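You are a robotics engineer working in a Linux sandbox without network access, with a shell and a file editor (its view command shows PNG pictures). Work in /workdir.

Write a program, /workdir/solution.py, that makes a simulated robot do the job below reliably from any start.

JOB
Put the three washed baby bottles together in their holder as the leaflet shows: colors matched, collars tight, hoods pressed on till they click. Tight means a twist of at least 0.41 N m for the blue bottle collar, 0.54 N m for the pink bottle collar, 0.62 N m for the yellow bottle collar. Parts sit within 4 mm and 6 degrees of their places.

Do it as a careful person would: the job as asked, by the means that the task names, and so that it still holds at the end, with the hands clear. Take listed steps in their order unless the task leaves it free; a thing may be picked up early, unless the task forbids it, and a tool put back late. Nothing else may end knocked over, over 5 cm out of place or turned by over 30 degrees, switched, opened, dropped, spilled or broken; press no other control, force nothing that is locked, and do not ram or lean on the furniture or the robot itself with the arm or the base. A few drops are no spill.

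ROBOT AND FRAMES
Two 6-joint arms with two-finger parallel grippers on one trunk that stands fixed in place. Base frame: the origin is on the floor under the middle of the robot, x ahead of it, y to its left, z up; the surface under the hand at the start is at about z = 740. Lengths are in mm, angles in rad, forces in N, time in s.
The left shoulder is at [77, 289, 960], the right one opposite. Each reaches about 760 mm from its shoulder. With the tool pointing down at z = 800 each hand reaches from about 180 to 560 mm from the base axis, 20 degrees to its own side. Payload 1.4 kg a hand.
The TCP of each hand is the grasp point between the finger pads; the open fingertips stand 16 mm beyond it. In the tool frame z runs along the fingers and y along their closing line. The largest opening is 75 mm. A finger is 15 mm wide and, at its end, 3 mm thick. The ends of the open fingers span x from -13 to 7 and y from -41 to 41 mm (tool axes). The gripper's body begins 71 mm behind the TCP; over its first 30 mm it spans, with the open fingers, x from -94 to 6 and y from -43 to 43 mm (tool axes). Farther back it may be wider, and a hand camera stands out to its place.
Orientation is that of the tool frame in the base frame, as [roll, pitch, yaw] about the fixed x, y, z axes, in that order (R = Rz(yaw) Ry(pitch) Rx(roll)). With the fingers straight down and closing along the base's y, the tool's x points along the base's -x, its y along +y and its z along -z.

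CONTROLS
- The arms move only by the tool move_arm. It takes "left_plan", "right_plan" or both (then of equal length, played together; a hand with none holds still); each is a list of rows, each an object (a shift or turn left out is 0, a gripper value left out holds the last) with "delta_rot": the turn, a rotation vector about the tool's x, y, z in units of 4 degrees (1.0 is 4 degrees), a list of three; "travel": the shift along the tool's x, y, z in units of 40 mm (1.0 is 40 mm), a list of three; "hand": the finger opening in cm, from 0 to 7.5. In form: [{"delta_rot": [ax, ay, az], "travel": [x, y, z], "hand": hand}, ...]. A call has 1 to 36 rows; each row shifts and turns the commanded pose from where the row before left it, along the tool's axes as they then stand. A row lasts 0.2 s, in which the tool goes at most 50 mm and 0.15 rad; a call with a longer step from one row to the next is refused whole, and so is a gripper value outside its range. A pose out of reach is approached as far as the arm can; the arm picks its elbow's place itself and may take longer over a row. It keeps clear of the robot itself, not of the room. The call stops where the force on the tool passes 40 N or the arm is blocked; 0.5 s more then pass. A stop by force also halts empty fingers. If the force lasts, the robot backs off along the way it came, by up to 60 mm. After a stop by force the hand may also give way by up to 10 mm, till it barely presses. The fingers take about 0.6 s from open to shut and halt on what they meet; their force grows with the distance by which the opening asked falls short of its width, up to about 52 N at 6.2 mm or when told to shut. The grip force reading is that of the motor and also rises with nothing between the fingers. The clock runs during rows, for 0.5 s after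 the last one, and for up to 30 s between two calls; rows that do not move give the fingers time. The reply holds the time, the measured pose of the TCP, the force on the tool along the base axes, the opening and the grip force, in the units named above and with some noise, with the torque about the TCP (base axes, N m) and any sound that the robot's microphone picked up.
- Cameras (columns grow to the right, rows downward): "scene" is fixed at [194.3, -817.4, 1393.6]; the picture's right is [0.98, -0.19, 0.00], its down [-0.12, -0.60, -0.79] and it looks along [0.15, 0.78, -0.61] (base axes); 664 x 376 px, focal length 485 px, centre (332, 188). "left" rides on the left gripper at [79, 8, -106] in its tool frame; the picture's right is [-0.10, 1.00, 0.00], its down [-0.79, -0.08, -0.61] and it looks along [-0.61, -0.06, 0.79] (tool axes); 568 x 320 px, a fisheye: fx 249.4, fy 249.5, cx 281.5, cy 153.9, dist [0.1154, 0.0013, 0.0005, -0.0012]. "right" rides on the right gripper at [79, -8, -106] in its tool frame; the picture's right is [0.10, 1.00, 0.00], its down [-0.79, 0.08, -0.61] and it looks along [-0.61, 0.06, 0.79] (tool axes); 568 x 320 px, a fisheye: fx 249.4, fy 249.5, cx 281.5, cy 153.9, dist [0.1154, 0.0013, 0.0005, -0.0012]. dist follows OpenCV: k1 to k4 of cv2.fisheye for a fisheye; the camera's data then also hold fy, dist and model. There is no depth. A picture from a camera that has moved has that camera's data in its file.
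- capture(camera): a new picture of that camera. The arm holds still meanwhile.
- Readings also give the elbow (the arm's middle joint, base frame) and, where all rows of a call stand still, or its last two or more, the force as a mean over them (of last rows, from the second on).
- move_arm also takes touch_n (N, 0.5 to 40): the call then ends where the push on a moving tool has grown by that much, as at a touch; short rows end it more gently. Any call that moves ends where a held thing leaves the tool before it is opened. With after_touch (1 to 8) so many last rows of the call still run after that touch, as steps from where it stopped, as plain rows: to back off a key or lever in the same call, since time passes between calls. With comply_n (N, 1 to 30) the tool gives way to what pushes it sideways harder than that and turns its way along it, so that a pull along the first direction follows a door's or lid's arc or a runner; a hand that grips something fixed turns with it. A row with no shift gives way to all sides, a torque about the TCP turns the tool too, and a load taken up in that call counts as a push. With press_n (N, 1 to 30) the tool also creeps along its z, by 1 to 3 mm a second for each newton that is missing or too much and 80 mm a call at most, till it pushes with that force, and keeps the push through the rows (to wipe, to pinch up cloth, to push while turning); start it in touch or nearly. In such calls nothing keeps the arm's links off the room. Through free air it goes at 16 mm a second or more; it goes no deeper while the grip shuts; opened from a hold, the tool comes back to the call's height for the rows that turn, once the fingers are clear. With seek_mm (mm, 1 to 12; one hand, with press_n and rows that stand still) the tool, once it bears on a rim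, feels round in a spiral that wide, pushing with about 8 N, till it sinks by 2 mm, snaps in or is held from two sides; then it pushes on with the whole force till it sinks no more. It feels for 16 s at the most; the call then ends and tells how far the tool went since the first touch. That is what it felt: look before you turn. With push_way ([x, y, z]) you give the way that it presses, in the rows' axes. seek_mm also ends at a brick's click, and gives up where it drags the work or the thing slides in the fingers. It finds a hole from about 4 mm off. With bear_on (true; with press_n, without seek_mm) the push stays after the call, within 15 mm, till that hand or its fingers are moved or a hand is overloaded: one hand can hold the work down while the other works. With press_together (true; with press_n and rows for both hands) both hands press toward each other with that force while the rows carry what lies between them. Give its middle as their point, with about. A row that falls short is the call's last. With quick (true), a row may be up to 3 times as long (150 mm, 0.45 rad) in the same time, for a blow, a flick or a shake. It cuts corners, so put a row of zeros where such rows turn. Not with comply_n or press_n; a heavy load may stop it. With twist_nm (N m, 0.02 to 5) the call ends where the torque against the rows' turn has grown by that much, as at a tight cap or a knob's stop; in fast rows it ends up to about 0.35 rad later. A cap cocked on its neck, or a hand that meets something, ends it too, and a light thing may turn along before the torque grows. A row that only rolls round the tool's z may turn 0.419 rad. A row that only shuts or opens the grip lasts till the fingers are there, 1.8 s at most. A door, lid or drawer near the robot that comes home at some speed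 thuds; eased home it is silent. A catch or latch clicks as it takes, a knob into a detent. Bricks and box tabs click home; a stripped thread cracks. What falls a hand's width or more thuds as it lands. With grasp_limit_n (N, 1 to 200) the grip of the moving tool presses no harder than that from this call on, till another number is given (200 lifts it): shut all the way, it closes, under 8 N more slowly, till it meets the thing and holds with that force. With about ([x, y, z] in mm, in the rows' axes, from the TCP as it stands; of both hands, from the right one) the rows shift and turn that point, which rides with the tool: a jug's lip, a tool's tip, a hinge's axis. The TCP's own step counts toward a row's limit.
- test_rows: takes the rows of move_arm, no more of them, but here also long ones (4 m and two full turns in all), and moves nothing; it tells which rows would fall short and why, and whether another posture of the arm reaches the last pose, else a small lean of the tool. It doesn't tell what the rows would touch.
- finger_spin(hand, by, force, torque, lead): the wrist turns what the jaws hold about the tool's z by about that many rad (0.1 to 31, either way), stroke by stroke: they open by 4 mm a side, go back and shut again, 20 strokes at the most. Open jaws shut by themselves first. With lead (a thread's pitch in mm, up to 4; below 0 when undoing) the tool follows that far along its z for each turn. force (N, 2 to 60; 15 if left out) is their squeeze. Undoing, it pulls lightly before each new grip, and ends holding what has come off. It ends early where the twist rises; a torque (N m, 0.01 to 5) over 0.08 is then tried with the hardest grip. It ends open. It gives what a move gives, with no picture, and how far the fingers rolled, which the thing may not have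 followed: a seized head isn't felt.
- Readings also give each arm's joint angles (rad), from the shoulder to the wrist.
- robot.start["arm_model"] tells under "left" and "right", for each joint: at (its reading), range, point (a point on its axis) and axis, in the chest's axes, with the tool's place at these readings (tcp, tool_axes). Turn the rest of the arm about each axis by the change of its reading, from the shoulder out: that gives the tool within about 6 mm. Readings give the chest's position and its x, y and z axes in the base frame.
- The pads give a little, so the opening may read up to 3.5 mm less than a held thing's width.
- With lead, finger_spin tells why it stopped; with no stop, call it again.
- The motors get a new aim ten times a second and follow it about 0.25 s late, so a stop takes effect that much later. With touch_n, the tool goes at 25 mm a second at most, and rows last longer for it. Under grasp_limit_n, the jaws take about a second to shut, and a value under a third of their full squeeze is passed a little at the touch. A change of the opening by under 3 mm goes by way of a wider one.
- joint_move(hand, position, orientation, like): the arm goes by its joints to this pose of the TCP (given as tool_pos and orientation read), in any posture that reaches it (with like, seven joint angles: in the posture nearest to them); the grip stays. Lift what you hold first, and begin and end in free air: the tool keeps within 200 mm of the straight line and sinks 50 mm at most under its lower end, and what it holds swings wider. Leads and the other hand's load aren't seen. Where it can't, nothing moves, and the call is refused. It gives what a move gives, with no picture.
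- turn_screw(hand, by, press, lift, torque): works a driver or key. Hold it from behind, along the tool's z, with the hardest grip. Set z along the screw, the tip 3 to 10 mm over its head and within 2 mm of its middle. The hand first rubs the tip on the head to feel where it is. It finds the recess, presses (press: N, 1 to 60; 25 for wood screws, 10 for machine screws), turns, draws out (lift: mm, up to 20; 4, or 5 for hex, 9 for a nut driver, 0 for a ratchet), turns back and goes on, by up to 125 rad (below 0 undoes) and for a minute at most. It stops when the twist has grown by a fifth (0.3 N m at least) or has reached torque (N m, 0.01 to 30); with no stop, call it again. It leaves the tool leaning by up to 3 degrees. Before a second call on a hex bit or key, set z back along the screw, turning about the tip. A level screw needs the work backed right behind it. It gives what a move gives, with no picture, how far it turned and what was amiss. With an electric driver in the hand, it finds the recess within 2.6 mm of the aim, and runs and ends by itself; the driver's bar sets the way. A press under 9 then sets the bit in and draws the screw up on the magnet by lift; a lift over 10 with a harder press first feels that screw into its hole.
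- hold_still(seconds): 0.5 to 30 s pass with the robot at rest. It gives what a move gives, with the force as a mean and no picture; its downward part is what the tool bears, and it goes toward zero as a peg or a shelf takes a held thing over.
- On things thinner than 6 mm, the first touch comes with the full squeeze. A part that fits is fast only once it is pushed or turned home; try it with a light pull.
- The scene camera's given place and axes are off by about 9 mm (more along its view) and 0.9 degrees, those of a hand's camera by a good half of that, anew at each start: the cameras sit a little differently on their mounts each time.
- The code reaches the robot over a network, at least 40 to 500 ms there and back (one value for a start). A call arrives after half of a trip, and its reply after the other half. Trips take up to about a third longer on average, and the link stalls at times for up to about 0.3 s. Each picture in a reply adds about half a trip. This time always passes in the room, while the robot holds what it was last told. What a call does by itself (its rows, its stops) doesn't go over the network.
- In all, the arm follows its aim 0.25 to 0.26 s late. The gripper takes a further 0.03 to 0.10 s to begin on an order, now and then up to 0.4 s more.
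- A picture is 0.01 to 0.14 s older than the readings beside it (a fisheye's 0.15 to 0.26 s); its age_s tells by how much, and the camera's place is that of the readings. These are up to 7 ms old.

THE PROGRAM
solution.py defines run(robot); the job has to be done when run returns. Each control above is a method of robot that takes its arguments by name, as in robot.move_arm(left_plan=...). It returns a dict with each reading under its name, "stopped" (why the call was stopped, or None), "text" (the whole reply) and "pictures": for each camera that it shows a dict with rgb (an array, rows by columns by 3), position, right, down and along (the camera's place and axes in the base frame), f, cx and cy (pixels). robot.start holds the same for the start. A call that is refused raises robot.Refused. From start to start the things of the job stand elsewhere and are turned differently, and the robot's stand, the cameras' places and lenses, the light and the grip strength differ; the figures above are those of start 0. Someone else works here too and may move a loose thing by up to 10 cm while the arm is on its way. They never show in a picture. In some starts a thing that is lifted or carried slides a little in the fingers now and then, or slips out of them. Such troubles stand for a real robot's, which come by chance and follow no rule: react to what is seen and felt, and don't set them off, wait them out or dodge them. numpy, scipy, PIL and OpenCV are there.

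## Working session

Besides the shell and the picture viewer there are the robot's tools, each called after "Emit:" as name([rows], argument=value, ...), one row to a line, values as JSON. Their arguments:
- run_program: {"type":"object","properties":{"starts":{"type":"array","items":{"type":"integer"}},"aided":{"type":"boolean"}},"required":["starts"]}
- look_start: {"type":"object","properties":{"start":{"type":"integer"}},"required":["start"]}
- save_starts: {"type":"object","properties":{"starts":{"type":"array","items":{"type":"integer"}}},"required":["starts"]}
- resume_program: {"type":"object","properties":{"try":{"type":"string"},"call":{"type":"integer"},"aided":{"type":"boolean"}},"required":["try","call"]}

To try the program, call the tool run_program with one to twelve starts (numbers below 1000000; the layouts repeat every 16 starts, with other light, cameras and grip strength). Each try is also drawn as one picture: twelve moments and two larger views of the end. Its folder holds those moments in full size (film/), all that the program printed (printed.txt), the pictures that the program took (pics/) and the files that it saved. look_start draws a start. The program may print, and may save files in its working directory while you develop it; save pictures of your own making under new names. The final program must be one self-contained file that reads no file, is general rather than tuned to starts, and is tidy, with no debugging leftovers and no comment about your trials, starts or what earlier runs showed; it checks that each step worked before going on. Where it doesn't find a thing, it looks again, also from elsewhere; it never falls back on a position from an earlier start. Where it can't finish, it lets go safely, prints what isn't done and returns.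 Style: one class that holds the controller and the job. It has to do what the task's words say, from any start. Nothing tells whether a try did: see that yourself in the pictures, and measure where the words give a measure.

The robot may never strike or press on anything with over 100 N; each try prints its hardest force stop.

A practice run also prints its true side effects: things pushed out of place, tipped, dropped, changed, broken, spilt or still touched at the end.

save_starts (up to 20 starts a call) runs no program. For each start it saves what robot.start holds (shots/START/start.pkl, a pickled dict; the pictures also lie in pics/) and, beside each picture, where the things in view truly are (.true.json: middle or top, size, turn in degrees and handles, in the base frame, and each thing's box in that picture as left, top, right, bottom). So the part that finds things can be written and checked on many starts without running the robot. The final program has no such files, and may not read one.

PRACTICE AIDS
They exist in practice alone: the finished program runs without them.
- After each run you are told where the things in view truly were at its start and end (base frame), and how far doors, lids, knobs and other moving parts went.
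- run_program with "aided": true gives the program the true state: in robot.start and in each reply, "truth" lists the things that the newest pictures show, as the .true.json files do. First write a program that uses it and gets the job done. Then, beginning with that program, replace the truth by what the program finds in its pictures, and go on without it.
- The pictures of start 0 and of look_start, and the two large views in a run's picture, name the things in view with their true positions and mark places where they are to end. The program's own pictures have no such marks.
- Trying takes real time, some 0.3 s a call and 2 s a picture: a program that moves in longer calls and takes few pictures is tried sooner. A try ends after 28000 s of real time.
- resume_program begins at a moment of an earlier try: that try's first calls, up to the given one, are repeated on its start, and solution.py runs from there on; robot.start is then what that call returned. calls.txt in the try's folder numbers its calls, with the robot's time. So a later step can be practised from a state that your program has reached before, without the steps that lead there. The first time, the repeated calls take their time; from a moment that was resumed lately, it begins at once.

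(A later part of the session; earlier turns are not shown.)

View /workdir/view/s70.png

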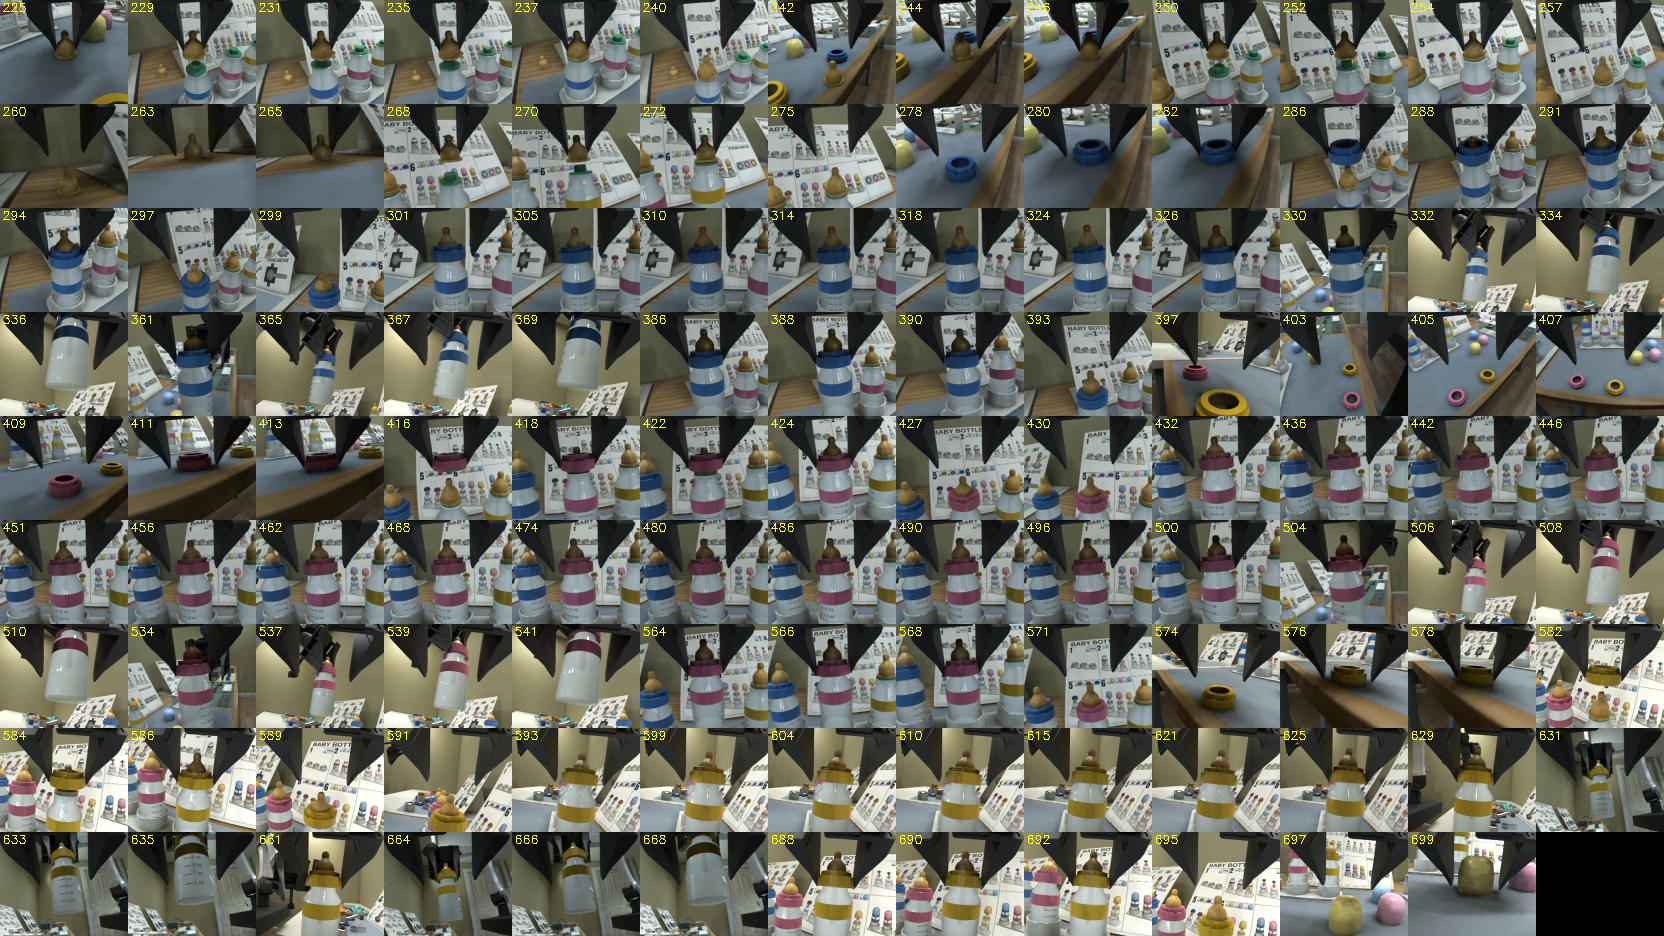

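Emit:
run_program(starts=[71,75,76,77,1002,20006,300008,4015,50018,600009,7003,80005])

```text
start 71: the program ran to its end; ended at 1234 s after 561 calls; force stops 0; side effects: none; picture: runs/036_start71/film.png
truly, at the start (base frame, mm): bottle holder middle [503.0, -38.0, 758.0], turned 99.0 degrees; blue baby bottle middle [399.0, 317.0, 792.0], turned 98.0 degrees; bottle vent middle [440.0, -250.0, 789.0], turned -92.0 degrees; bottle nipple middle [364.0, -62.0, 758.0], turned -10.0 degrees; pink baby bottle middle [493.0, 180.0, 792.0], turned -98.0 degrees; bottle vent middle [498.0, -252.0, 789.0], turned -92.0 degrees; bottle nipple middle [408.0, 59.0, 758.0], turned -84.0 degrees; yellow baby bottle middle [366.0, 141.0, 792.0], turned -3.0 degrees; bottle vent middle [556.0, -255.0, 789.0], turned -92.0 degrees; bottle nipple middle [499.0, 249.0, 758.0], turned -152.0 degrees; blue bottle collar middle [259.0, -18.0, 750.0], turned -63.0 degrees; blue bottle hood middle [351.0, -225.0, 764.0], turned 120.0 degrees; pink bottle collar middle [261.0, 163.0, 750.0], turned -93.0 degrees; pink bottle hood middle [390.0, -142.0, 764.0], turned 82.0 degrees; yellow bottle collar middle [321.0, 56.0, 750.0], turned -92.0 degrees; yellow bottle hood middle [269.0, -141.0, 764.0], turned -101.0 degrees
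truly, at the end (base frame, mm): bottle holder middle [502.0, -38.0, 758.0], turned 99.0 degrees; blue baby bottle middle [488.0, 49.0, 798.0], turned 111.0 degrees; pink baby bottle middle [502.0, -39.0, 798.0], turned 176.0 degrees; yellow baby bottle middle [515.0, -125.0, 798.0], turned -79.0 degrees; blue bottle collar middle [488.0, 49.0, 850.0], turned 173.0 degrees; blue bottle hood middle [488.0, 49.0, 878.0], turned 133.0 degrees; pink bottle collar middle [502.0, -39.0, 850.0], turned 40.0 degrees; pink bottle hood middle [502.0, -39.0, 878.0], turned 98.0 degrees; yellow bottle collar middle [515.0, -125.0, 850.0], turned -29.0 degrees; yellow bottle hood middle [515.0, -125.0, 878.0], turned -125.0 degrees; tap dome middle [360.0, 405.0, 762.0], turned -90.0 degrees; cartridge nut middle [335.0, 485.0, 752.0], turned -90.0 degrees; gear top plate middle [278.0, -399.0, 748.0], turned -92.0 degrees; spare window crank middle [372.0, -382.0, 755.0], turned -86.0 degrees; crank cap middle [375.0, -467.0, 746.0], turned -90.0 degrees; thumb nut middle [375.0, -524.0, 747.0], turned -90.0 degrees
Trying again: the amber nipple is not where it was.
All three bottles are put together.

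start 75: the program ran to its end; ended at 1233 s after 536 calls; force stops 0; side effects: none; picture: runs/036_start75/film.png
truly, at the start (base frame, mm): bottle holder middle [588.0, 72.0, 758.0], turned -100.0 degrees; blue baby bottle middle [468.0, 224.0, 792.0], turned -83.0 degrees; bottle vent middle [517.0, -144.0, 789.0], turned -100.0 degrees; bottle nipple middle [462.0, 104.0, 758.0], turned -45.0 degrees; pink baby bottle middle [610.0, 274.0, 792.0], turned 135.0 degrees; bottle vent middle [574.0, -155.0, 789.0], turned -100.0 degrees; bottle nipple middle [397.0, -86.0, 758.0], turned -13.0 degrees; yellow baby bottle middle [378.0, 317.0, 792.0], turned -128.0 degrees; bottle vent middle [631.0, -165.0, 789.0], turned -100.0 degrees; bottle nipple middle [307.0, 155.0, 758.0], turned 35.0 degrees; blue bottle collar middle [304.0, -18.0, 750.0], turned -70.0 degrees; blue bottle hood middle [436.0, -227.0, 764.0], turned -83.0 degrees; pink bottle collar middle [359.0, 225.0, 750.0], turned -92.0 degrees; pink bottle hood middle [439.0, 21.0, 764.0], turned 151.0 degrees; yellow bottle collar middle [365.0, 88.0, 750.0], turned -93.0 degrees; yellow bottle hood middle [316.0, -178.0, 764.0], turned 148.0 degrees
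truly, at the end (base frame, mm): bottle holder middle [588.0, 72.0, 758.0], turned -101.0 degrees; blue baby bottle middle [603.0, 159.0, 798.0], turned -84.0 degrees; pink baby bottle middle [587.0, 72.0, 798.0], turned 139.0 degrees; yellow baby bottle middle [572.0, -15.0, 798.0], turned -90.0 degrees; blue bottle collar middle [603.0, 159.0, 850.0], turned 136.0 degrees; blue bottle hood middle [603.0, 159.0, 878.0], turned -75.0 degrees; pink bottle collar middle [587.0, 72.0, 850.0], turned 50.0 degrees; pink bottle hood middle [587.0, 72.0, 878.0], turned 163.0 degrees; yellow bottle collar middle [572.0, -15.0, 850.0], turned 117.0 degrees; yellow bottle hood middle [572.0, -15.0, 878.0], turned -137.0 degrees; gear top plate middle [328.0, -349.0, 748.0], turned -92.0 degrees; tap dome middle [410.0, 455.0, 762.0], turned -90.0 degrees; gear cover middle [328.0, -549.0, 752.0], turned -90.0 degrees; crank cap middle [425.0, -417.0, 746.0], turned -90.0 degrees; cartridge nut middle [385.0, 535.0, 752.0], turned -90.0 degrees; thumb nut middle [425.0, -474.0, 747.0], turned -90.0 degrees
All three bottles are put together.

start 76: the program ran to its end; ended at 1290 s after 566 calls; force stops 0; side effects: none; picture: runs/036_start76/film.png
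truly, at the start (base frame, mm): bottle holder middle [530.0, -72.0, 758.0], turned -89.0 degrees; blue baby bottle middle [430.0, 149.0, 792.0], turned -177.0 degrees; bottle vent middle [497.0, -285.0, 789.0], turned -100.0 degrees; bottle nipple middle [256.0, -30.0, 758.0], turned 150.0 degrees; pink baby bottle middle [593.0, 186.0, 792.0], turned 47.0 degrees; bottle vent middle [554.0, -295.0, 789.0], turned -100.0 degrees; bottle nipple middle [623.0, 56.0, 758.0], turned 5.0 degrees; yellow baby bottle middle [340.0, 218.0, 792.0], turned -163.0 degrees; bottle vent middle [611.0, -306.0, 789.0], turned -100.0 degrees; bottle nipple middle [300.0, -220.0, 758.0], turned -31.0 degrees; blue bottle collar middle [391.0, -92.0, 750.0], turned -115.0 degrees; blue bottle hood middle [409.0, -274.0, 764.0], turned -175.0 degrees; pink bottle collar middle [434.0, 59.0, 750.0], turned -60.0 degrees; pink bottle hood middle [409.0, -181.0, 764.0], turned -122.0 degrees; yellow bottle collar middle [306.0, 50.0, 750.0], turned -105.0 degrees; yellow bottle hood middle [513.0, 132.0, 764.0], turned -92.0 degrees
truly, at the end (base frame, mm): bottle holder middle [531.0, -72.0, 758.0], turned -88.0 degrees; blue baby bottle middle [527.0, 16.0, 798.0], turned 180.0 degrees; pink baby bottle middle [531.0, -71.0, 798.0], turned -118.0 degrees; bottle nipple middle [532.0, -160.0, 872.0], turned 43.0 degrees; yellow baby bottle middle [533.0, -160.0, 798.0], turned 160.0 degrees; bottle nipple middle [528.0, 15.0, 872.0], turned 27.0 degrees; blue bottle collar middle [527.0, 16.0, 850.0], turned 94.0 degrees; blue bottle hood middle [527.0, 16.0, 878.0], turned 167.0 degrees; pink bottle collar middle [531.0, -71.0, 850.0], turned -25.0 degrees; pink bottle hood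 middle [531.0, -71.0, 878.0], turned -96.0 degrees; yellow bottle collar middle [533.0, -160.0, 850.0], turned 32.0 degrees; yellow bottle hood middle [533.0, -160.0, 878.0], turned -111.0 degrees; gear top plate middle [328.0, -449.0, 748.0], turned -92.0 degrees; tap dome middle [410.0, 355.0, 762.0], turned -90.0 degrees; spare window crank middle [422.0, -432.0, 755.0], turned -86.0 degrees; crank cap middle [425.0, -517.0, 746.0], turned -90.0 degrees
All three bottles are put together.

start 77: the program ran to its end; ended at 1250 s after 532 calls; force stops 0; side effects: none; picture: runs/036_start77/film.png
truly, at the start (base frame, mm): bottle holder middle [514.0, 50.0, 758.0], turned -89.0 degrees; blue baby bottle middle [457.0, 243.0, 792.0], turned 124.0 degrees; bottle vent middle [434.0, -213.0, 789.0], turned -85.0 degrees; bottle nipple middle [420.0, 157.0, 758.0], turned -89.0 degrees; pink baby bottle middle [549.0, 235.0, 792.0], turned -113.0 degrees; bottle vent middle [492.0, -208.0, 789.0], turned -85.0 degrees; bottle nipple middle [249.0, 173.0, 758.0], turned 68.0 degrees; yellow baby bottle middle [260.0, 290.0, 792.0], turned -110.0 degrees; bottle vent middle [550.0, -203.0, 789.0], turned -85.0 degrees; bottle nipple middle [634.0, 324.0, 758.0], turned -153.0 degrees; blue bottle collar middle [282.0, 46.0, 750.0], turned -84.0 degrees; blue bottle hood middle [346.0, -199.0, 764.0], turned -43.0 degrees; pink bottle collar middle [375.0, 292.0, 750.0], turned -80.0 degrees; pink bottle hood middle [393.0, -48.0, 764.0], turned 131.0 degrees; yellow bottle collar middle [316.0, 126.0, 750.0], turned -83.0 degrees; yellow bottle hood middle [414.0, 55.0, 764.0], turned 14.0 degrees
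truly, at the end (base frame, mm): bottle holder middle [514.0, 50.0, 758.0], turned -89.0 degrees; blue baby bottle middle [513.0, 137.0, 798.0], turned 55.0 degrees; pink baby bottle middle [514.0, 50.0, 798.0], turned -150.0 degrees; yellow baby bottle middle [515.0, -38.0, 798.0], turned -173.0 degrees; blue bottle collar middle [513.0, 137.0, 850.0], turned 72.0 degrees; blue bottle hood middle [513.0, 137.0, 878.0], turned -59.0 degrees; pink bottle collar middle [514.0, 50.0, 850.0], turned 46.0 degrees; pink bottle hood middle [514.0, 50.0, 878.0], turned 139.0 degrees; yellow bottle collar middle [515.0, -38.0, 850.0], turned -23.0 degrees; yellow bottle hood middle [515.0, -38.0, 878.0], turned 31.0 degrees; tap dome middle [360.0, 455.0, 762.0], turned -90.0 degrees; gear top plate middle [278.0, -349.0, 748.0], turned -92.0 degrees; crank cap middle [375.0, -417.0, 746.0], turned -90.0 degrees; thumb nut middle [375.0, -474.0, 747.0], turned -90.0 degrees; gear cover middle [278.0, -549.0, 752.0], turned -90.0 degrees; cartridge nut middle [335.0, 535.0, 752.0], turned -90.0 degrees
Trying again: the pink collar is not where it was.
All three bottles are put together.

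start 1002: the program ran to its end; ended at 1502 s after 604 calls; force stops 0; side effects: none; picture: runs/036_start1002/film.png
truly, at the start (base frame, mm): bottle holder middle [536.0, -20.0, 758.0], turned -86.0 degrees; blue baby bottle middle [523.0, 243.0, 792.0], turned -80.0 degrees; bottle vent middle [498.0, -235.0, 789.0], turned -76.0 degrees; bottle nipple middle [406.0, 105.0, 758.0], turned 111.0 degrees; pink baby bottle middle [609.0, 211.0, 792.0], turned -45.0 degrees; bottle vent middle [554.0, -221.0, 789.0], turned -76.0 degrees; bottle nipple middle [627.0, -42.0, 758.0], turned 145.0 degrees; yellow baby bottle middle [398.0, 198.0, 792.0], turned 99.0 degrees; bottle vent middle [611.0, -207.0, 789.0], turned -76.0 degrees; bottle nipple middle [446.0, 39.0, 758.0], turned 152.0 degrees; blue bottle collar middle [347.0, -49.0, 750.0], turned -89.0 degrees; blue bottle hood middle [377.0, -205.0, 764.0], turned -67.0 degrees; pink bottle collar middle [331.0, 112.0, 750.0], turned -65.0 degrees; pink bottle hood middle [414.0, -91.0, 764.0], turned 90.0 degrees; yellow bottle collar middle [350.0, 21.0, 750.0], turned -75.0 degrees; yellow bottle hood middle [286.0, -132.0, 764.0], turned 20.0 degrees
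truly, at the end (base frame, mm): bottle holder middle [536.0, -18.0, 758.0], turned -85.0 degrees; blue baby bottle middle [528.0, 70.0, 798.0], turned -70.0 degrees; pink baby bottle middle [536.0, -18.0, 798.0], turned -25.0 degrees; yellow baby bottle middle [543.0, -106.0, 798.0], turned 19.0 degrees; blue bottle collar middle [528.0, 70.0, 850.0], turned 133.0 degrees; blue bottle hood middle [528.0, 70.0, 878.0], turned -35.0 degrees; pink bottle collar middle [536.0, -18.0, 850.0], turned 107.0 degrees; pink bottle hood middle [536.0, -18.0, 878.0], turned 82.0 degrees; yellow bottle collar middle [543.0, -106.0, 850.0], turned 2.0 degrees; yellow bottle hood middle [543.0, -106.0, 878.0], turned -3.0 degrees; gear top plate middle [328.0, -449.0, 748.0], turned -92.0 degrees; spare window crank middle [422.0, -432.0, 755.0], turned -86.0 degrees; crank cap middle [425.0, -517.0, 746.0], turned -90.0 degrees; pivot bushing middle [490.0, -439.0, 749.0], turned -90.0 degrees; thumb nut middle [425.0, -574.0, 747.0], turned -90.0 degrees; pivot bushing middle [490.0, -383.0, 749.0], turned -90.0 degrees
Trying again: the amber nipple is not where it was.
All three bottles are put together.

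start 20006: the program ran to its end; ended at 1492 s after 631 calls; force stops 0; side effects: none; picture: runs/036_start20006/film.png
truly, at the start (base frame, mm): bottle holder middle [612.0, 44.0, 758.0], turned -85.0 degrees; blue baby bottle middle [486.0, 132.0, 792.0], turned -53.0 degrees; bottle vent middle [508.0, -312.0, 789.0], turned -92.0 degrees; bottle nipple middle [751.0, 194.0, 758.0], turned 42.0 degrees; pink baby bottle middle [529.0, 218.0, 792.0], turned -91.0 degrees; bottle vent middle [566.0, -313.0, 789.0], turned -92.0 degrees; bottle nipple middle [478.0, -9.0, 758.0], turned -154.0 degrees; yellow baby bottle middle [357.0, 218.0, 792.0], turned -141.0 degrees; bottle vent middle [624.0, -315.0, 789.0], turned -92.0 degrees; bottle nipple middle [326.0, -48.0, 758.0], turned 176.0 degrees; blue bottle collar middle [364.0, -122.0, 750.0], turned -87.0 degrees; blue bottle hood middle [589.0, -185.0, 764.0], turned 131.0 degrees; pink bottle collar middle [361.0, 112.0, 750.0], turned -76.0 degrees; pink bottle hood middle [507.0, -173.0, 764.0], turned -75.0 degrees; yellow bottle collar middle [374.0, 40.0, 750.0], turned -89.0 degrees; yellow bottle hood middle [484.0, -90.0, 764.0], turned -78.0 degrees
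truly, at the end (base frame, mm): bottle holder middle [611.0, 44.0, 758.0], turned -85.0 degrees; blue baby bottle middle [602.0, 132.0, 798.0], turned -33.0 degrees; bottle nipple middle [619.0, -43.0, 872.0], turned -69.0 degrees; pink baby bottle middle [612.0, 44.0, 798.0], turned -91.0 degrees; bottle nipple middle [602.0, 132.0, 872.0], turned -105.0 degrees; yellow baby bottle middle [619.0, -43.0, 798.0], turned 153.0 degrees; bottle nipple middle [611.0, 44.0, 872.0], turned -173.0 degrees; blue bottle collar middle [602.0, 132.0, 850.0], turned 150.0 degrees; blue bottle hood middle [589.0, -185.0, 764.0], turned 131.0 degrees; pink bottle collar middle [612.0, 44.0, 851.0], turned -158.0 degrees; pink bottle hood middle [507.0, -173.0, 764.0], turned -75.0 degrees; yellow bottle collar middle [619.0, -43.0, 850.0], turned 15.0 degrees; yellow bottle hood middle [484.0, -90.0, 764.0], turned -78.0 degrees; gear top plate middle [378.0, -449.0, 748.0], turned -92.0 degrees; cartridge nut middle [435.0, 435.0, 752.0], turned -90.0 degrees; tap dome middle [460.0, 355.0, 762.0], turned -90.0 degrees
Trying again: the green vent is not where it was.
Trying again: the fingers closed to 9 mm on the nipple.
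Trying again: stopped in row 7 (left hand): the held thing left the tool.
Stopped: not found: pink bottle.
Not done: bottle of the pink bottle, vent of the pink bottle, nipple of the pink bottle, collar of the pink bottle, hood of the blue bottle, hood of the pink bottle, hood of the yellow bottle.

start 300008: the program ran to its end; ended at 1514 s after 626 calls; force stops 0; side effects: none; picture: runs/036_start300008/film.png
truly, at the start (base frame, mm): bottle holder middle [600.0, -86.0, 758.0], turned -90.0 degrees; blue baby bottle middle [633.0, 95.0, 792.0], turned 88.0 degrees; bottle vent middle [533.0, -363.0, 789.0], turned -90.0 degrees; bottle nipple middle [509.0, 67.0, 758.0], turned -1.0 degrees; pink baby bottle middle [400.0, 166.0, 792.0], turned -62.0 degrees; bottle vent middle [591.0, -363.0, 789.0], turned -90.0 degrees; bottle nipple middle [680.0, -27.0, 758.0], turned -69.0 degrees; yellow baby bottle middle [557.0, 176.0, 792.0], turned -32.0 degrees; bottle vent middle [649.0, -362.0, 789.0], turned -90.0 degrees; bottle nipple middle [438.0, -266.0, 758.0], turned 17.0 degrees; blue bottle collar middle [380.0, -92.0, 750.0], turned -97.0 degrees; blue bottle hood middle [361.0, -313.0, 764.0], turned -163.0 degrees; pink bottle collar middle [432.0, 69.0, 750.0], turned -89.0 degrees; pink bottle hood middle [493.0, -149.0, 764.0], turned -170.0 degrees; yellow bottle collar middle [364.0, -6.0, 750.0], turned -94.0 degrees; yellow bottle hood middle [481.0, -43.0, 764.0], turned 24.0 degrees
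truly, at the end (base frame, mm): bottle holder middle [603.0, -86.0, 758.0], turned -90.0 degrees; blue baby bottle middle [603.0, 2.0, 798.0], turned 65.0 degrees; bottle nipple middle [602.0, -174.0, 872.0], turned -74.0 degrees; pink baby bottle middle [602.0, -86.0, 798.0], turned -37.0 degrees; bottle nipple middle [602.0, 2.0, 872.0], turned -6.0 degrees; yellow baby bottle middle [602.0, -174.0, 798.0], turned -94.0 degrees; bottle nipple middle [603.0, -86.0, 872.0], turned 77.0 degrees; blue bottle collar middle [603.0, 2.0, 850.0], turned 124.0 degrees; blue bottle hood middle [603.0, 2.0, 878.0], turned -147.0 degrees; pink bottle collar middle [602.0, -86.0, 850.0], turned 95.0 degrees; pink bottle hood middle [602.0, -86.0, 878.0], turned 169.0 degrees; yellow bottle collar middle [602.0, -174.0, 850.0], turned 3.0 degrees; yellow bottle hood middle [602.0, -174.0, 878.0], turned 6.0 degrees; gear top plate middle [378.0, -499.0, 748.0], turned -92.0 degrees; cartridge nut middle [435.0, 385.0, 752.0], turned -90.0 degrees; tap dome middle [460.0, 305.0, 762.0], turned -90.0 degrees
All three bottles are put together.

start 4015: the program ran to its end; ended at 1313 s after 632 calls; force stops 0; side effects: none; picture: runs/036_start4015/film.png
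truly, at the start (base frame, mm): bottle holder middle [625.0, 20.0, 758.0], turned -80.0 degrees; blue baby bottle middle [470.0, 79.0, 792.0], turned 175.0 degrees; bottle vent middle [481.0, -169.0, 789.0], turned -93.0 degrees; bottle nipple middle [428.0, 276.0, 758.0], turned 30.0 degrees; pink baby bottle middle [596.0, 221.0, 792.0], turned 13.0 degrees; bottle vent middle [539.0, -172.0, 789.0], turned -93.0 degrees; bottle nipple middle [493.0, 270.0, 758.0], turned 100.0 degrees; yellow baby bottle middle [514.0, 201.0, 792.0], turned -155.0 degrees; bottle vent middle [597.0, -174.0, 789.0], turned -93.0 degrees; bottle nipple middle [454.0, -6.0, 758.0], turned 16.0 degrees; blue bottle collar middle [358.0, -17.0, 750.0], turned -104.0 degrees; blue bottle hood middle [399.0, -205.0, 764.0], turned 170.0 degrees; pink bottle collar middle [429.0, 190.0, 750.0], turned -103.0 degrees; pink bottle hood middle [481.0, -81.0, 764.0], turned -102.0 degrees; yellow bottle collar middle [356.0, 106.0, 750.0], turned -86.0 degrees; yellow bottle hood middle [351.0, -116.0, 764.0], turned -148.0 degrees
truly, at the end (base frame, mm): bottle holder middle [623.0, 20.0, 758.0], turned -80.0 degrees; blue baby bottle middle [607.0, 106.0, 798.0], turned -165.0 degrees; pink baby bottle middle [622.0, 20.0, 798.0], turned 83.0 degrees; yellow baby bottle middle [638.0, -67.0, 798.0], turned 129.0 degrees; blue bottle collar middle [607.0, 106.0, 850.0], turned 114.0 degrees; blue bottle hood middle [607.0, 106.0, 878.0], turned 175.0 degrees; pink bottle collar middle [622.0, 20.0, 850.0], turned 79.0 degrees; pink bottle hood middle [622.0, 20.0, 878.0], turned -52.0 degrees; yellow bottle collar middle [638.0, -67.0, 850.0], turned 47.0 degrees; yellow bottle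 hood middle [638.0, -67.0, 878.0], turned -158.0 degrees; gear top plate middle [378.0, -399.0, 748.0], turned -92.0 degrees; tap dome middle [460.0, 405.0, 762.0], turned -90.0 degrees; cartridge nut middle [435.0, 485.0, 752.0], turned -90.0 degrees; gear cover middle [378.0, -599.0, 752.0], turned -90.0 degrees; spare window crank middle [472.0, -382.0, 755.0], turned -86.0 degrees; crank cap middle [475.0, -467.0, 746.0], turned -90.0 degrees
All three bottles are put together.

start 50018: the program ran to its end; ended at 1400 s after 568 calls; force stops 0; side effects: none; picture: runs/036_start50018/film.png
truly, at the start (base frame, mm): bottle holder middle [627.0, -174.0, 758.0], turned -90.0 degrees; blue baby bottle middle [468.0, -162.0, 792.0], turned 46.0 degrees; bottle vent middle [572.0, -414.0, 789.0], turned -84.0 degrees; bottle nipple middle [649.0, 17.0, 758.0], turned 169.0 degrees; pink baby bottle middle [618.0, 102.0, 792.0], turned -35.0 degrees; bottle vent middle [629.0, -408.0, 789.0], turned -84.0 degrees; bottle nipple middle [420.0, 114.0, 758.0], turned -152.0 degrees; yellow baby bottle middle [462.0, 41.0, 792.0], turned 103.0 degrees; bottle vent middle [687.0, -402.0, 789.0], turned -84.0 degrees; bottle nipple middle [398.0, -424.0, 758.0], turned 144.0 degrees; blue bottle collar middle [381.0, -161.0, 750.0], turned -83.0 degrees; blue bottle hood middle [473.0, -374.0, 764.0], turned -117.0 degrees; pink bottle collar middle [469.0, -42.0, 750.0], turned -81.0 degrees; pink bottle hood middle [467.0, -282.0, 764.0], turned 168.0 degrees; yellow bottle collar middle [375.0, -77.0, 750.0], turned -113.0 degrees; yellow bottle hood middle [395.0, -260.0, 764.0], turned 93.0 degrees
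truly, at the end (base frame, mm): bottle holder middle [626.0, -173.0, 758.0], turned -90.0 degrees; blue baby bottle middle [626.0, -86.0, 798.0], turned 85.0 degrees; bottle nipple middle [625.0, -173.0, 872.0], turned -167.0 degrees; pink baby bottle middle [625.0, -173.0, 798.0], turned -56.0 degrees; bottle nipple middle [626.0, -85.0, 872.0], turned -145.0 degrees; yellow baby bottle middle [626.0, -261.0, 798.0], turned 31.0 degrees; bottle nipple middle [626.0, -260.0, 872.0], turned 130.0 degrees; blue bottle collar middle [626.0, -86.0, 850.0], turned 97.0 degrees; blue bottle hood middle [626.0, -86.0, 878.0], turned -118.0 degrees; pink bottle collar middle [625.0, -173.0, 850.0], turned 77.0 degrees; pink bottle hood middle [625.0, -173.0, 878.0], turned -167.0 degrees; yellow bottle collar middle [626.0, -261.0, 850.0], turned -15.0 degrees; yellow bottle hood middle [626.0, -261.0, 878.0], turned 114.0 degrees; gear top plate middle [378.0, -549.0, 748.0], turned -92.0 degrees; spare window crank middle [472.0, -532.0, 755.0], turned -86.0 degrees; pivot bushing middle [540.0, -483.0, 749.0], turned -90.0 degrees
All three bottles are put together.

start 600009: the program ran to its end; ended at 1252 s after 580 calls; force stops 0; side effects: none; picture: runs/036_start600009/film.png
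truly, at the start (base frame, mm): bottle holder middle [558.0, 81.0, 758.0], turned -56.0 degrees; blue baby bottle middle [720.0, 320.0, 792.0], turned 180.0 degrees; bottle vent middle [531.0, -200.0, 789.0], turned -94.0 degrees; bottle nipple middle [352.0, -42.0, 758.0], turned -82.0 degrees; pink baby bottle middle [640.0, 261.0, 792.0], turned 29.0 degrees; bottle vent middle [589.0, -204.0, 789.0], turned -94.0 degrees; bottle nipple middle [468.0, -216.0, 758.0], turned 174.0 degrees; yellow baby bottle middle [536.0, 274.0, 792.0], turned 43.0 degrees; bottle vent middle [647.0, -208.0, 789.0], turned -94.0 degrees; bottle nipple middle [405.0, 183.0, 758.0], turned -166.0 degrees; blue bottle collar middle [363.0, 21.0, 750.0], turned -101.0 degrees; blue bottle hood middle [382.0, -122.0, 764.0], turned 83.0 degrees; pink bottle collar middle [423.0, 315.0, 750.0], turned -93.0 degrees; pink bottle hood middle [485.0, -107.0, 764.0], turned 150.0 degrees; yellow bottle collar middle [409.0, 97.0, 750.0], turned -89.0 degrees; yellow bottle hood middle [390.0, -212.0, 764.0], turned 58.0 degrees
truly, at the end (base frame, mm): bottle holder middle [560.0, 82.0, 758.0], turned -56.0 degrees; blue baby bottle middle [509.0, 154.0, 798.0], turned -166.0 degrees; pink baby bottle middle [559.0, 81.0, 798.0], turned -86.0 degrees; yellow baby bottle middle [608.0, 8.0, 798.0], turned 21.0 degrees; blue bottle collar middle [509.0, 154.0, 850.0], turned 116.0 degrees; blue bottle hood middle [509.0, 154.0, 878.0], turned 118.0 degrees; pink bottle collar middle [559.0, 81.0, 850.0], turned -32.0 degrees; pink bottle hood middle [559.0, 81.0, 878.0], turned 162.0 degrees; yellow bottle collar middle [608.0, 8.0, 850.0], turned 68.0 degrees; yellow bottle hood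 middle [608.0, 8.0, 878.0], turned 88.0 degrees; gear top plate middle [378.0, -349.0, 748.0], turned -92.0 degrees; gear cover middle [378.0, -549.0, 752.0], turned -90.0 degrees; tap dome middle [460.0, 455.0, 762.0], turned -90.0 degrees; cartridge nut middle [435.0, 535.0, 752.0], turned -90.0 degrees; crank cap middle [475.0, -417.0, 746.0], turned -90.0 degrees; thumb nut middle [475.0, -474.0, 747.0], turned -90.0 degrees
All three bottles are put together.

start 7003: the program ran to its end; ended at 1437 s after 576 calls; force stops 0; side effects: none; picture: runs/036_start7003/film.png
truly, at the start (base frame, mm): bottle holder middle [588.0, 73.0, 758.0], turned -100.0 degrees; blue baby bottle middle [468.0, 224.0, 792.0], turned -83.0 degrees; bottle vent middle [517.0, -144.0, 789.0], turned -100.0 degrees; bottle nipple middle [462.0, 105.0, 758.0], turned -45.0 degrees; pink baby bottle middle [610.0, 274.0, 792.0], turned 135.0 degrees; bottle vent middle [574.0, -154.0, 789.0], turned -100.0 degrees; bottle nipple middle [397.0, -85.0, 758.0], turned -13.0 degrees; yellow baby bottle middle [378.0, 317.0, 792.0], turned -128.0 degrees; bottle vent middle [631.0, -164.0, 789.0], turned -100.0 degrees; bottle nipple middle [307.0, 155.0, 758.0], turned 35.0 degrees; blue bottle collar middle [304.0, -18.0, 750.0], turned -70.0 degrees; blue bottle hood middle [436.0, -227.0, 764.0], turned -83.0 degrees; pink bottle collar middle [359.0, 225.0, 750.0], turned -92.0 degrees; pink bottle hood middle [439.0, 22.0, 764.0], turned 151.0 degrees; yellow bottle collar middle [365.0, 88.0, 750.0], turned -93.0 degrees; yellow bottle hood middle [316.0, -178.0, 764.0], turned 148.0 degrees
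truly, at the end (base frame, mm): bottle holder middle [588.0, 72.0, 758.0], turned -99.0 degrees; blue baby bottle middle [602.0, 159.0, 798.0], turned -91.0 degrees; pink baby bottle middle [588.0, 72.0, 798.0], turned -145.0 degrees; yellow baby bottle middle [574.0, -16.0, 798.0], turned -97.0 degrees; blue bottle collar middle [602.0, 159.0, 850.0], turned 137.0 degrees; blue bottle hood middle [602.0, 159.0, 878.0], turned -83.0 degrees; pink bottle collar middle [588.0, 72.0, 850.0], turned 50.0 degrees; pink bottle hood middle [588.0, 72.0, 878.0], turned 163.0 degrees; yellow bottle collar middle [574.0, -16.0, 850.0], turned 101.0 degrees; yellow bottle hood middle [574.0, -16.0, 878.0], turned -136.0 degrees; tap dome middle [410.0, 455.0, 762.0], turned -90.0 degrees; gear top plate middle [328.0, -349.0, 748.0], turned -92.0 degrees; gear cover middle [328.0, -549.0, 752.0], turned -90.0 degrees; crank cap middle [425.0, -417.0, 746.0], turned -90.0 degrees; cartridge nut middle [385.0, 535.0, 752.0], turned -90.0 degrees; thumb nut middle [425.0, -474.0, 747.0], turned -90.0 degrees
Trying again: the yellow collar is not where it was.
All three bottles are put together.

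start 80005: the program ran to its end; ended at 1136 s after 534 calls; force stops 0; side effects: none; picture: runs/036_start80005/film.png
truly, at the start (base frame, mm): bottle holder middle [557.0, -4.0, 758.0], turned -85.0 degrees; blue baby bottle middle [399.0, 276.0, 792.0], turned 142.0 degrees; bottle vent middle [470.0, -251.0, 789.0], turned -88.0 degrees; bottle nipple middle [277.0, -12.0, 758.0], turned 4.0 degrees; pink baby bottle middle [634.0, 256.0, 792.0], turned -93.0 degrees; bottle vent middle [528.0, -250.0, 789.0], turned -88.0 degrees; bottle nipple middle [455.0, 62.0, 758.0], turned -2.0 degrees; yellow baby bottle middle [507.0, 260.0, 792.0], turned 18.0 degrees; bottle vent middle [586.0, -248.0, 789.0], turned -88.0 degrees; bottle nipple middle [534.0, 178.0, 758.0], turned -176.0 degrees; blue bottle collar middle [396.0, -26.0, 750.0], turned -90.0 degrees; blue bottle hood middle [372.0, -238.0, 764.0], turned 100.0 degrees; pink bottle collar middle [441.0, 152.0, 750.0], turned -109.0 degrees; pink bottle hood middle [426.0, -101.0, 764.0], turned 40.0 degrees; yellow bottle collar middle [364.0, 186.0, 750.0], turned -71.0 degrees; yellow bottle hood middle [284.0, -137.0, 764.0], turned 93.0 degrees
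truly, at the end (base frame, mm): bottle holder middle [558.0, -4.0, 758.0], turned -84.0 degrees; blue baby bottle middle [549.0, 84.0, 798.0], turned 57.0 degrees; pink baby bottle middle [557.0, -4.0, 798.0], turned -138.0 degrees; yellow baby bottle middle [565.0, -92.0, 798.0], turned -100.0 degrees; blue bottle collar middle [549.0, 84.0, 850.0], turned 33.0 degrees; blue bottle hood middle [549.0, 84.0, 878.0], turned 129.0 degrees; pink bottle collar middle [557.0, -4.0, 850.0], turned 31.0 degrees; pink bottle hood middle [557.0, -4.0, 878.0], turned 56.0 degrees; yellow bottle collar middle [565.0, -92.0, 850.0], turned -2.0 degrees; yellow bottle hood middle [565.0, -92.0, 878.0], turned 55.0 degrees; gear top plate middle [328.0, -399.0, 748.0], turned -92.0 degrees; tap dome middle [410.0, 405.0, 762.0], turned -90.0 degrees; cartridge nut middle [385.0, 485.0, 752.0], turned -90.0 degrees; spare window crank middle [422.0, -382.0, 755.0], turned -86.0 degrees; crank cap middle [425.0, -467.0, 746.0], turned -90.0 degrees; gear cover middle [328.0, -599.0, 752.0], turned -90.0 degrees
All three bottles are put together.
```

```bash
cd /workdir
python - <<'E'
import cv2,glob,os,numpy as np
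d='runs/036_start20006'
f=sorted((f for f in glob.glob(d+'/pics/*.png')),key=lambda f:int(os.path.basename(f).split('_')[0]))
f=[x for x in f if 100<=int(os.path.basename(x).split('_')[0])<=700]
print(len(f))
T=[]
for x in f:
    im=cv2.rotate(cv2.imread(x)[0:260,124:444],cv2.ROTATE_180); im=cv2.resize(im,(120,98),interpolation=cv2.INTER_AREA); im=np.uint8(np.clip(im*1.2,0,255)); cv2.putText(im,os.path.basename(x).split('_')[0]+os.path.basename(x).split('_')[1][0],(2,11),0,.4,(0,255,255),1); T.append(im)
while len(T)%14: T.append(0*T[0])
cv2.imwrite('view/s20006.png',np.vstack([np.hstack(T[i:i+14]) for i in range(0,len(T),14)]))
E
tail -110 runs/036_start20006/calls.txt | awk '{printf "%s:%s:%s  ", $1,$2,substr($4,1,4)}'
```

```text
173
522:1210.2:move  523:1213.0:move  524:1213.2:capt  525:1214.9:move  526:1216.2:move  527:1218.0:move  528:1222.3:move  529:1225.1:move  530:1225.3:capt  531:1227.5:move  532:1231.9:move  533:1234.6:move  534:1234.8:capt  535:1236.7:move  536:1238.7:move  537:1243.0:move  538:1245.8:move  539:1246.0:capt  540:1248.3:move  541:1252.6:move  542:1255.4:move  543:1255.5:capt  544:1257.3:move  545:1258.6:move  546:1260.4:move  547:1264.8:move  548:1267.5:move  549:1267.7:capt  550:1270.0:move  551:1274.3:move  552:1277.1:move  553:1277.3:capt  554:1279.1:move  555:1280.4:move  556:1282.2:move  557:1286.6:move  558:1289.7:move  559:1289.9:capt  560:1292.2:move  561:1296.5:move  562:1299.2:move  563:1299.5:capt  564:1301.8:move  565:1306.1:move  566:1308.8:move  567:1309.0:capt  568:1311.3:move  569:1315.7:move  570:1318.5:move  571:1318.7:capt  572:1321.0:move  573:1325.3:move  574:1328.0:move  575:1328.3:capt  576:1330.8:move  577:1331.0:capt  578:1334.1:move  579:1335.0:join  580:1336.9:move  581:1338.5:move  582:1345.7:move  583:1345.9:capt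  584:1351.4:move  585:1351.6:capt  586:1357.1:move  587:1357.3:capt  588:1367.2:move  589:1367.4:capt  590:1371.9:move  591:1372.1:capt  592:1376.8:move  593:1377.0:capt  594:1382.4:move  595:1382.6:capt  596:1386.7:move  597:1386.9:capt  598:1391.8:move  599:1392.0:capt  600:1396.5:move  601:1396.7:capt  602:1401.0:move  603:1401.2:capt  604:1402.4:join  605:1406.7:move  606:1406.9:capt  607:1414.0:move  608:1414.4:capt  609:1418.1:move  610:1423.5:move  611:1423.7:capt  612:1428.2:move  613:1428.4:capt  614:1433.0:move  615:1433.3:capt  616:1438.6:move  617:1438.8:capt  618:1442.9:move  619:1443.1:capt  620:1448.0:move  621:1448.2:capt  622:1452.7:move  623:1452.9:capt  624:1453.9:join  625:1458.1:move  626:1458.3:capt  627:1462.8:move  628:1463.0:capt  629:1470.2:move  630:1470.4:capt  631:1491.7:move  
```

View /workdir/view/s20006.png

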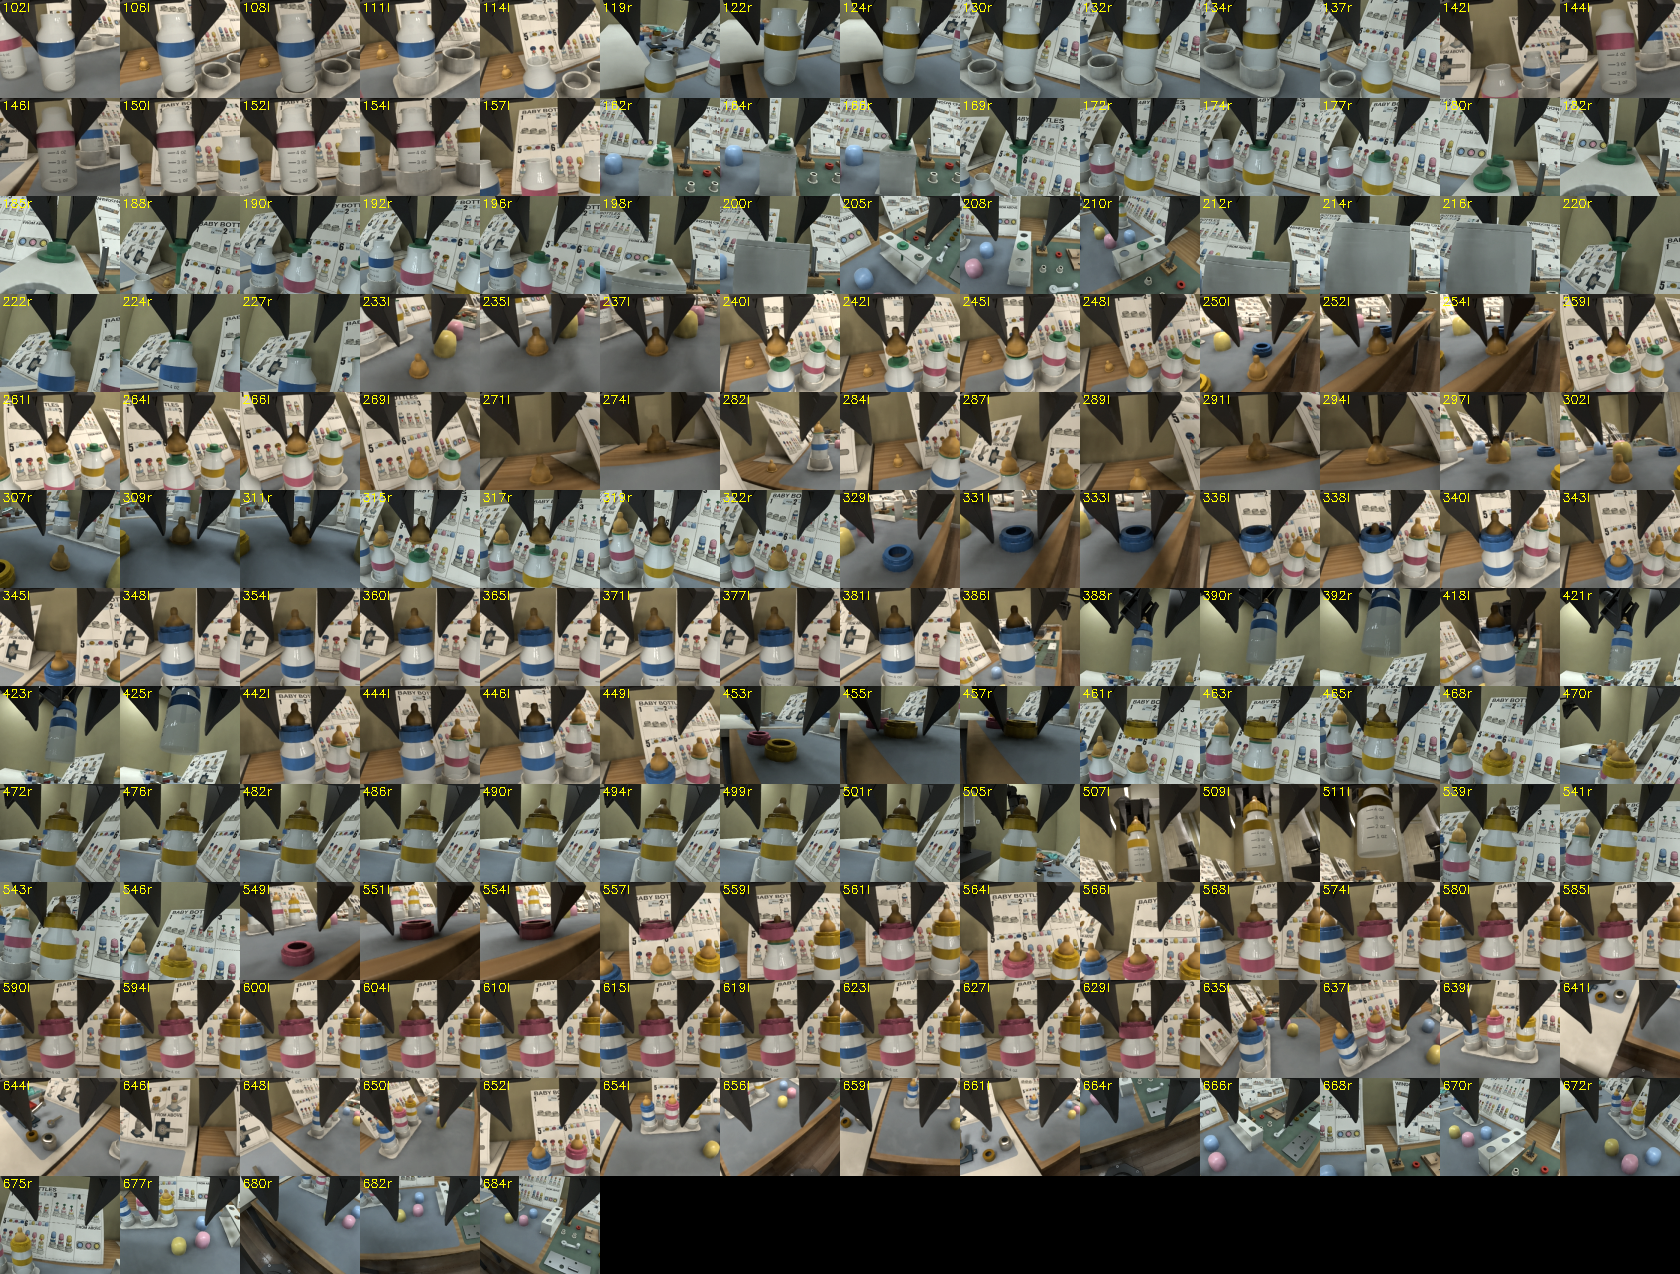

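```bash
cd /workdir; python - <<'E'
import cv2,glob,os,numpy as np
d='runs/036_start20006/pics/'
T=[]
for x in ('381_left','501_right','627_left','629_left','635_left','637_left'):
    im=cv2.rotate(cv2.imread(d+x+'.png')[0:260,124:444],cv2.ROTATE_180); im=cv2.resize(im,None,fx=1.6,fy=1.6,interpolation=cv2.INTER_CUBIC); im=np.uint8(np.clip(im*1.3,0,255)); cv2.putText(im,x,(2,18),0,.6,(0,255,255),1); T.append(im)
cv2.imwrite('view/a.png',np.vstack([np.hstack(T[:3]),np.hstack(T[3:])]))
E
for k in 623 627 629; do cat runs/036_start20006/pics/${k}_left.json | cut -c1-160; echo; done; head -5 runs/036_start20006/calls.txt; grep -c . runs/036_start20006/calls.txt; grep -rl "left the tool" runs/*/printed.txt
```

```text
{"position": [482.0, -14.6, 868.0], "right": [-0.3764, 0.9264, 0.0119], "down": [0.0369, 0.0023, 0.9993], "along": [0.9257, 0.3767, -0.0351], "f": 249.4, "cx": 

{"position": [481.9, -15.1, 867.7], "right": [-0.3809, 0.9246, 0.0116], "down": [0.0343, 0.0017, 0.9994], "along": [0.924, 0.381, -0.0323], "f": 249.4, "cx": 28

{"position": [482.6, -15.1, 871.3], "right": [-0.3809, 0.9246, 0.0103], "down": [0.0325, 0.0023, 0.9995], "along": [0.9241, 0.381, -0.0309], "f": 249.4, "cx": 2

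1 2.7 s move_arm
2 2.9 s capture
3 3.2 s capture
4 6.6 s move_arm
5 6.8 s capture
631
runs/036_start20006/printed.txt
```

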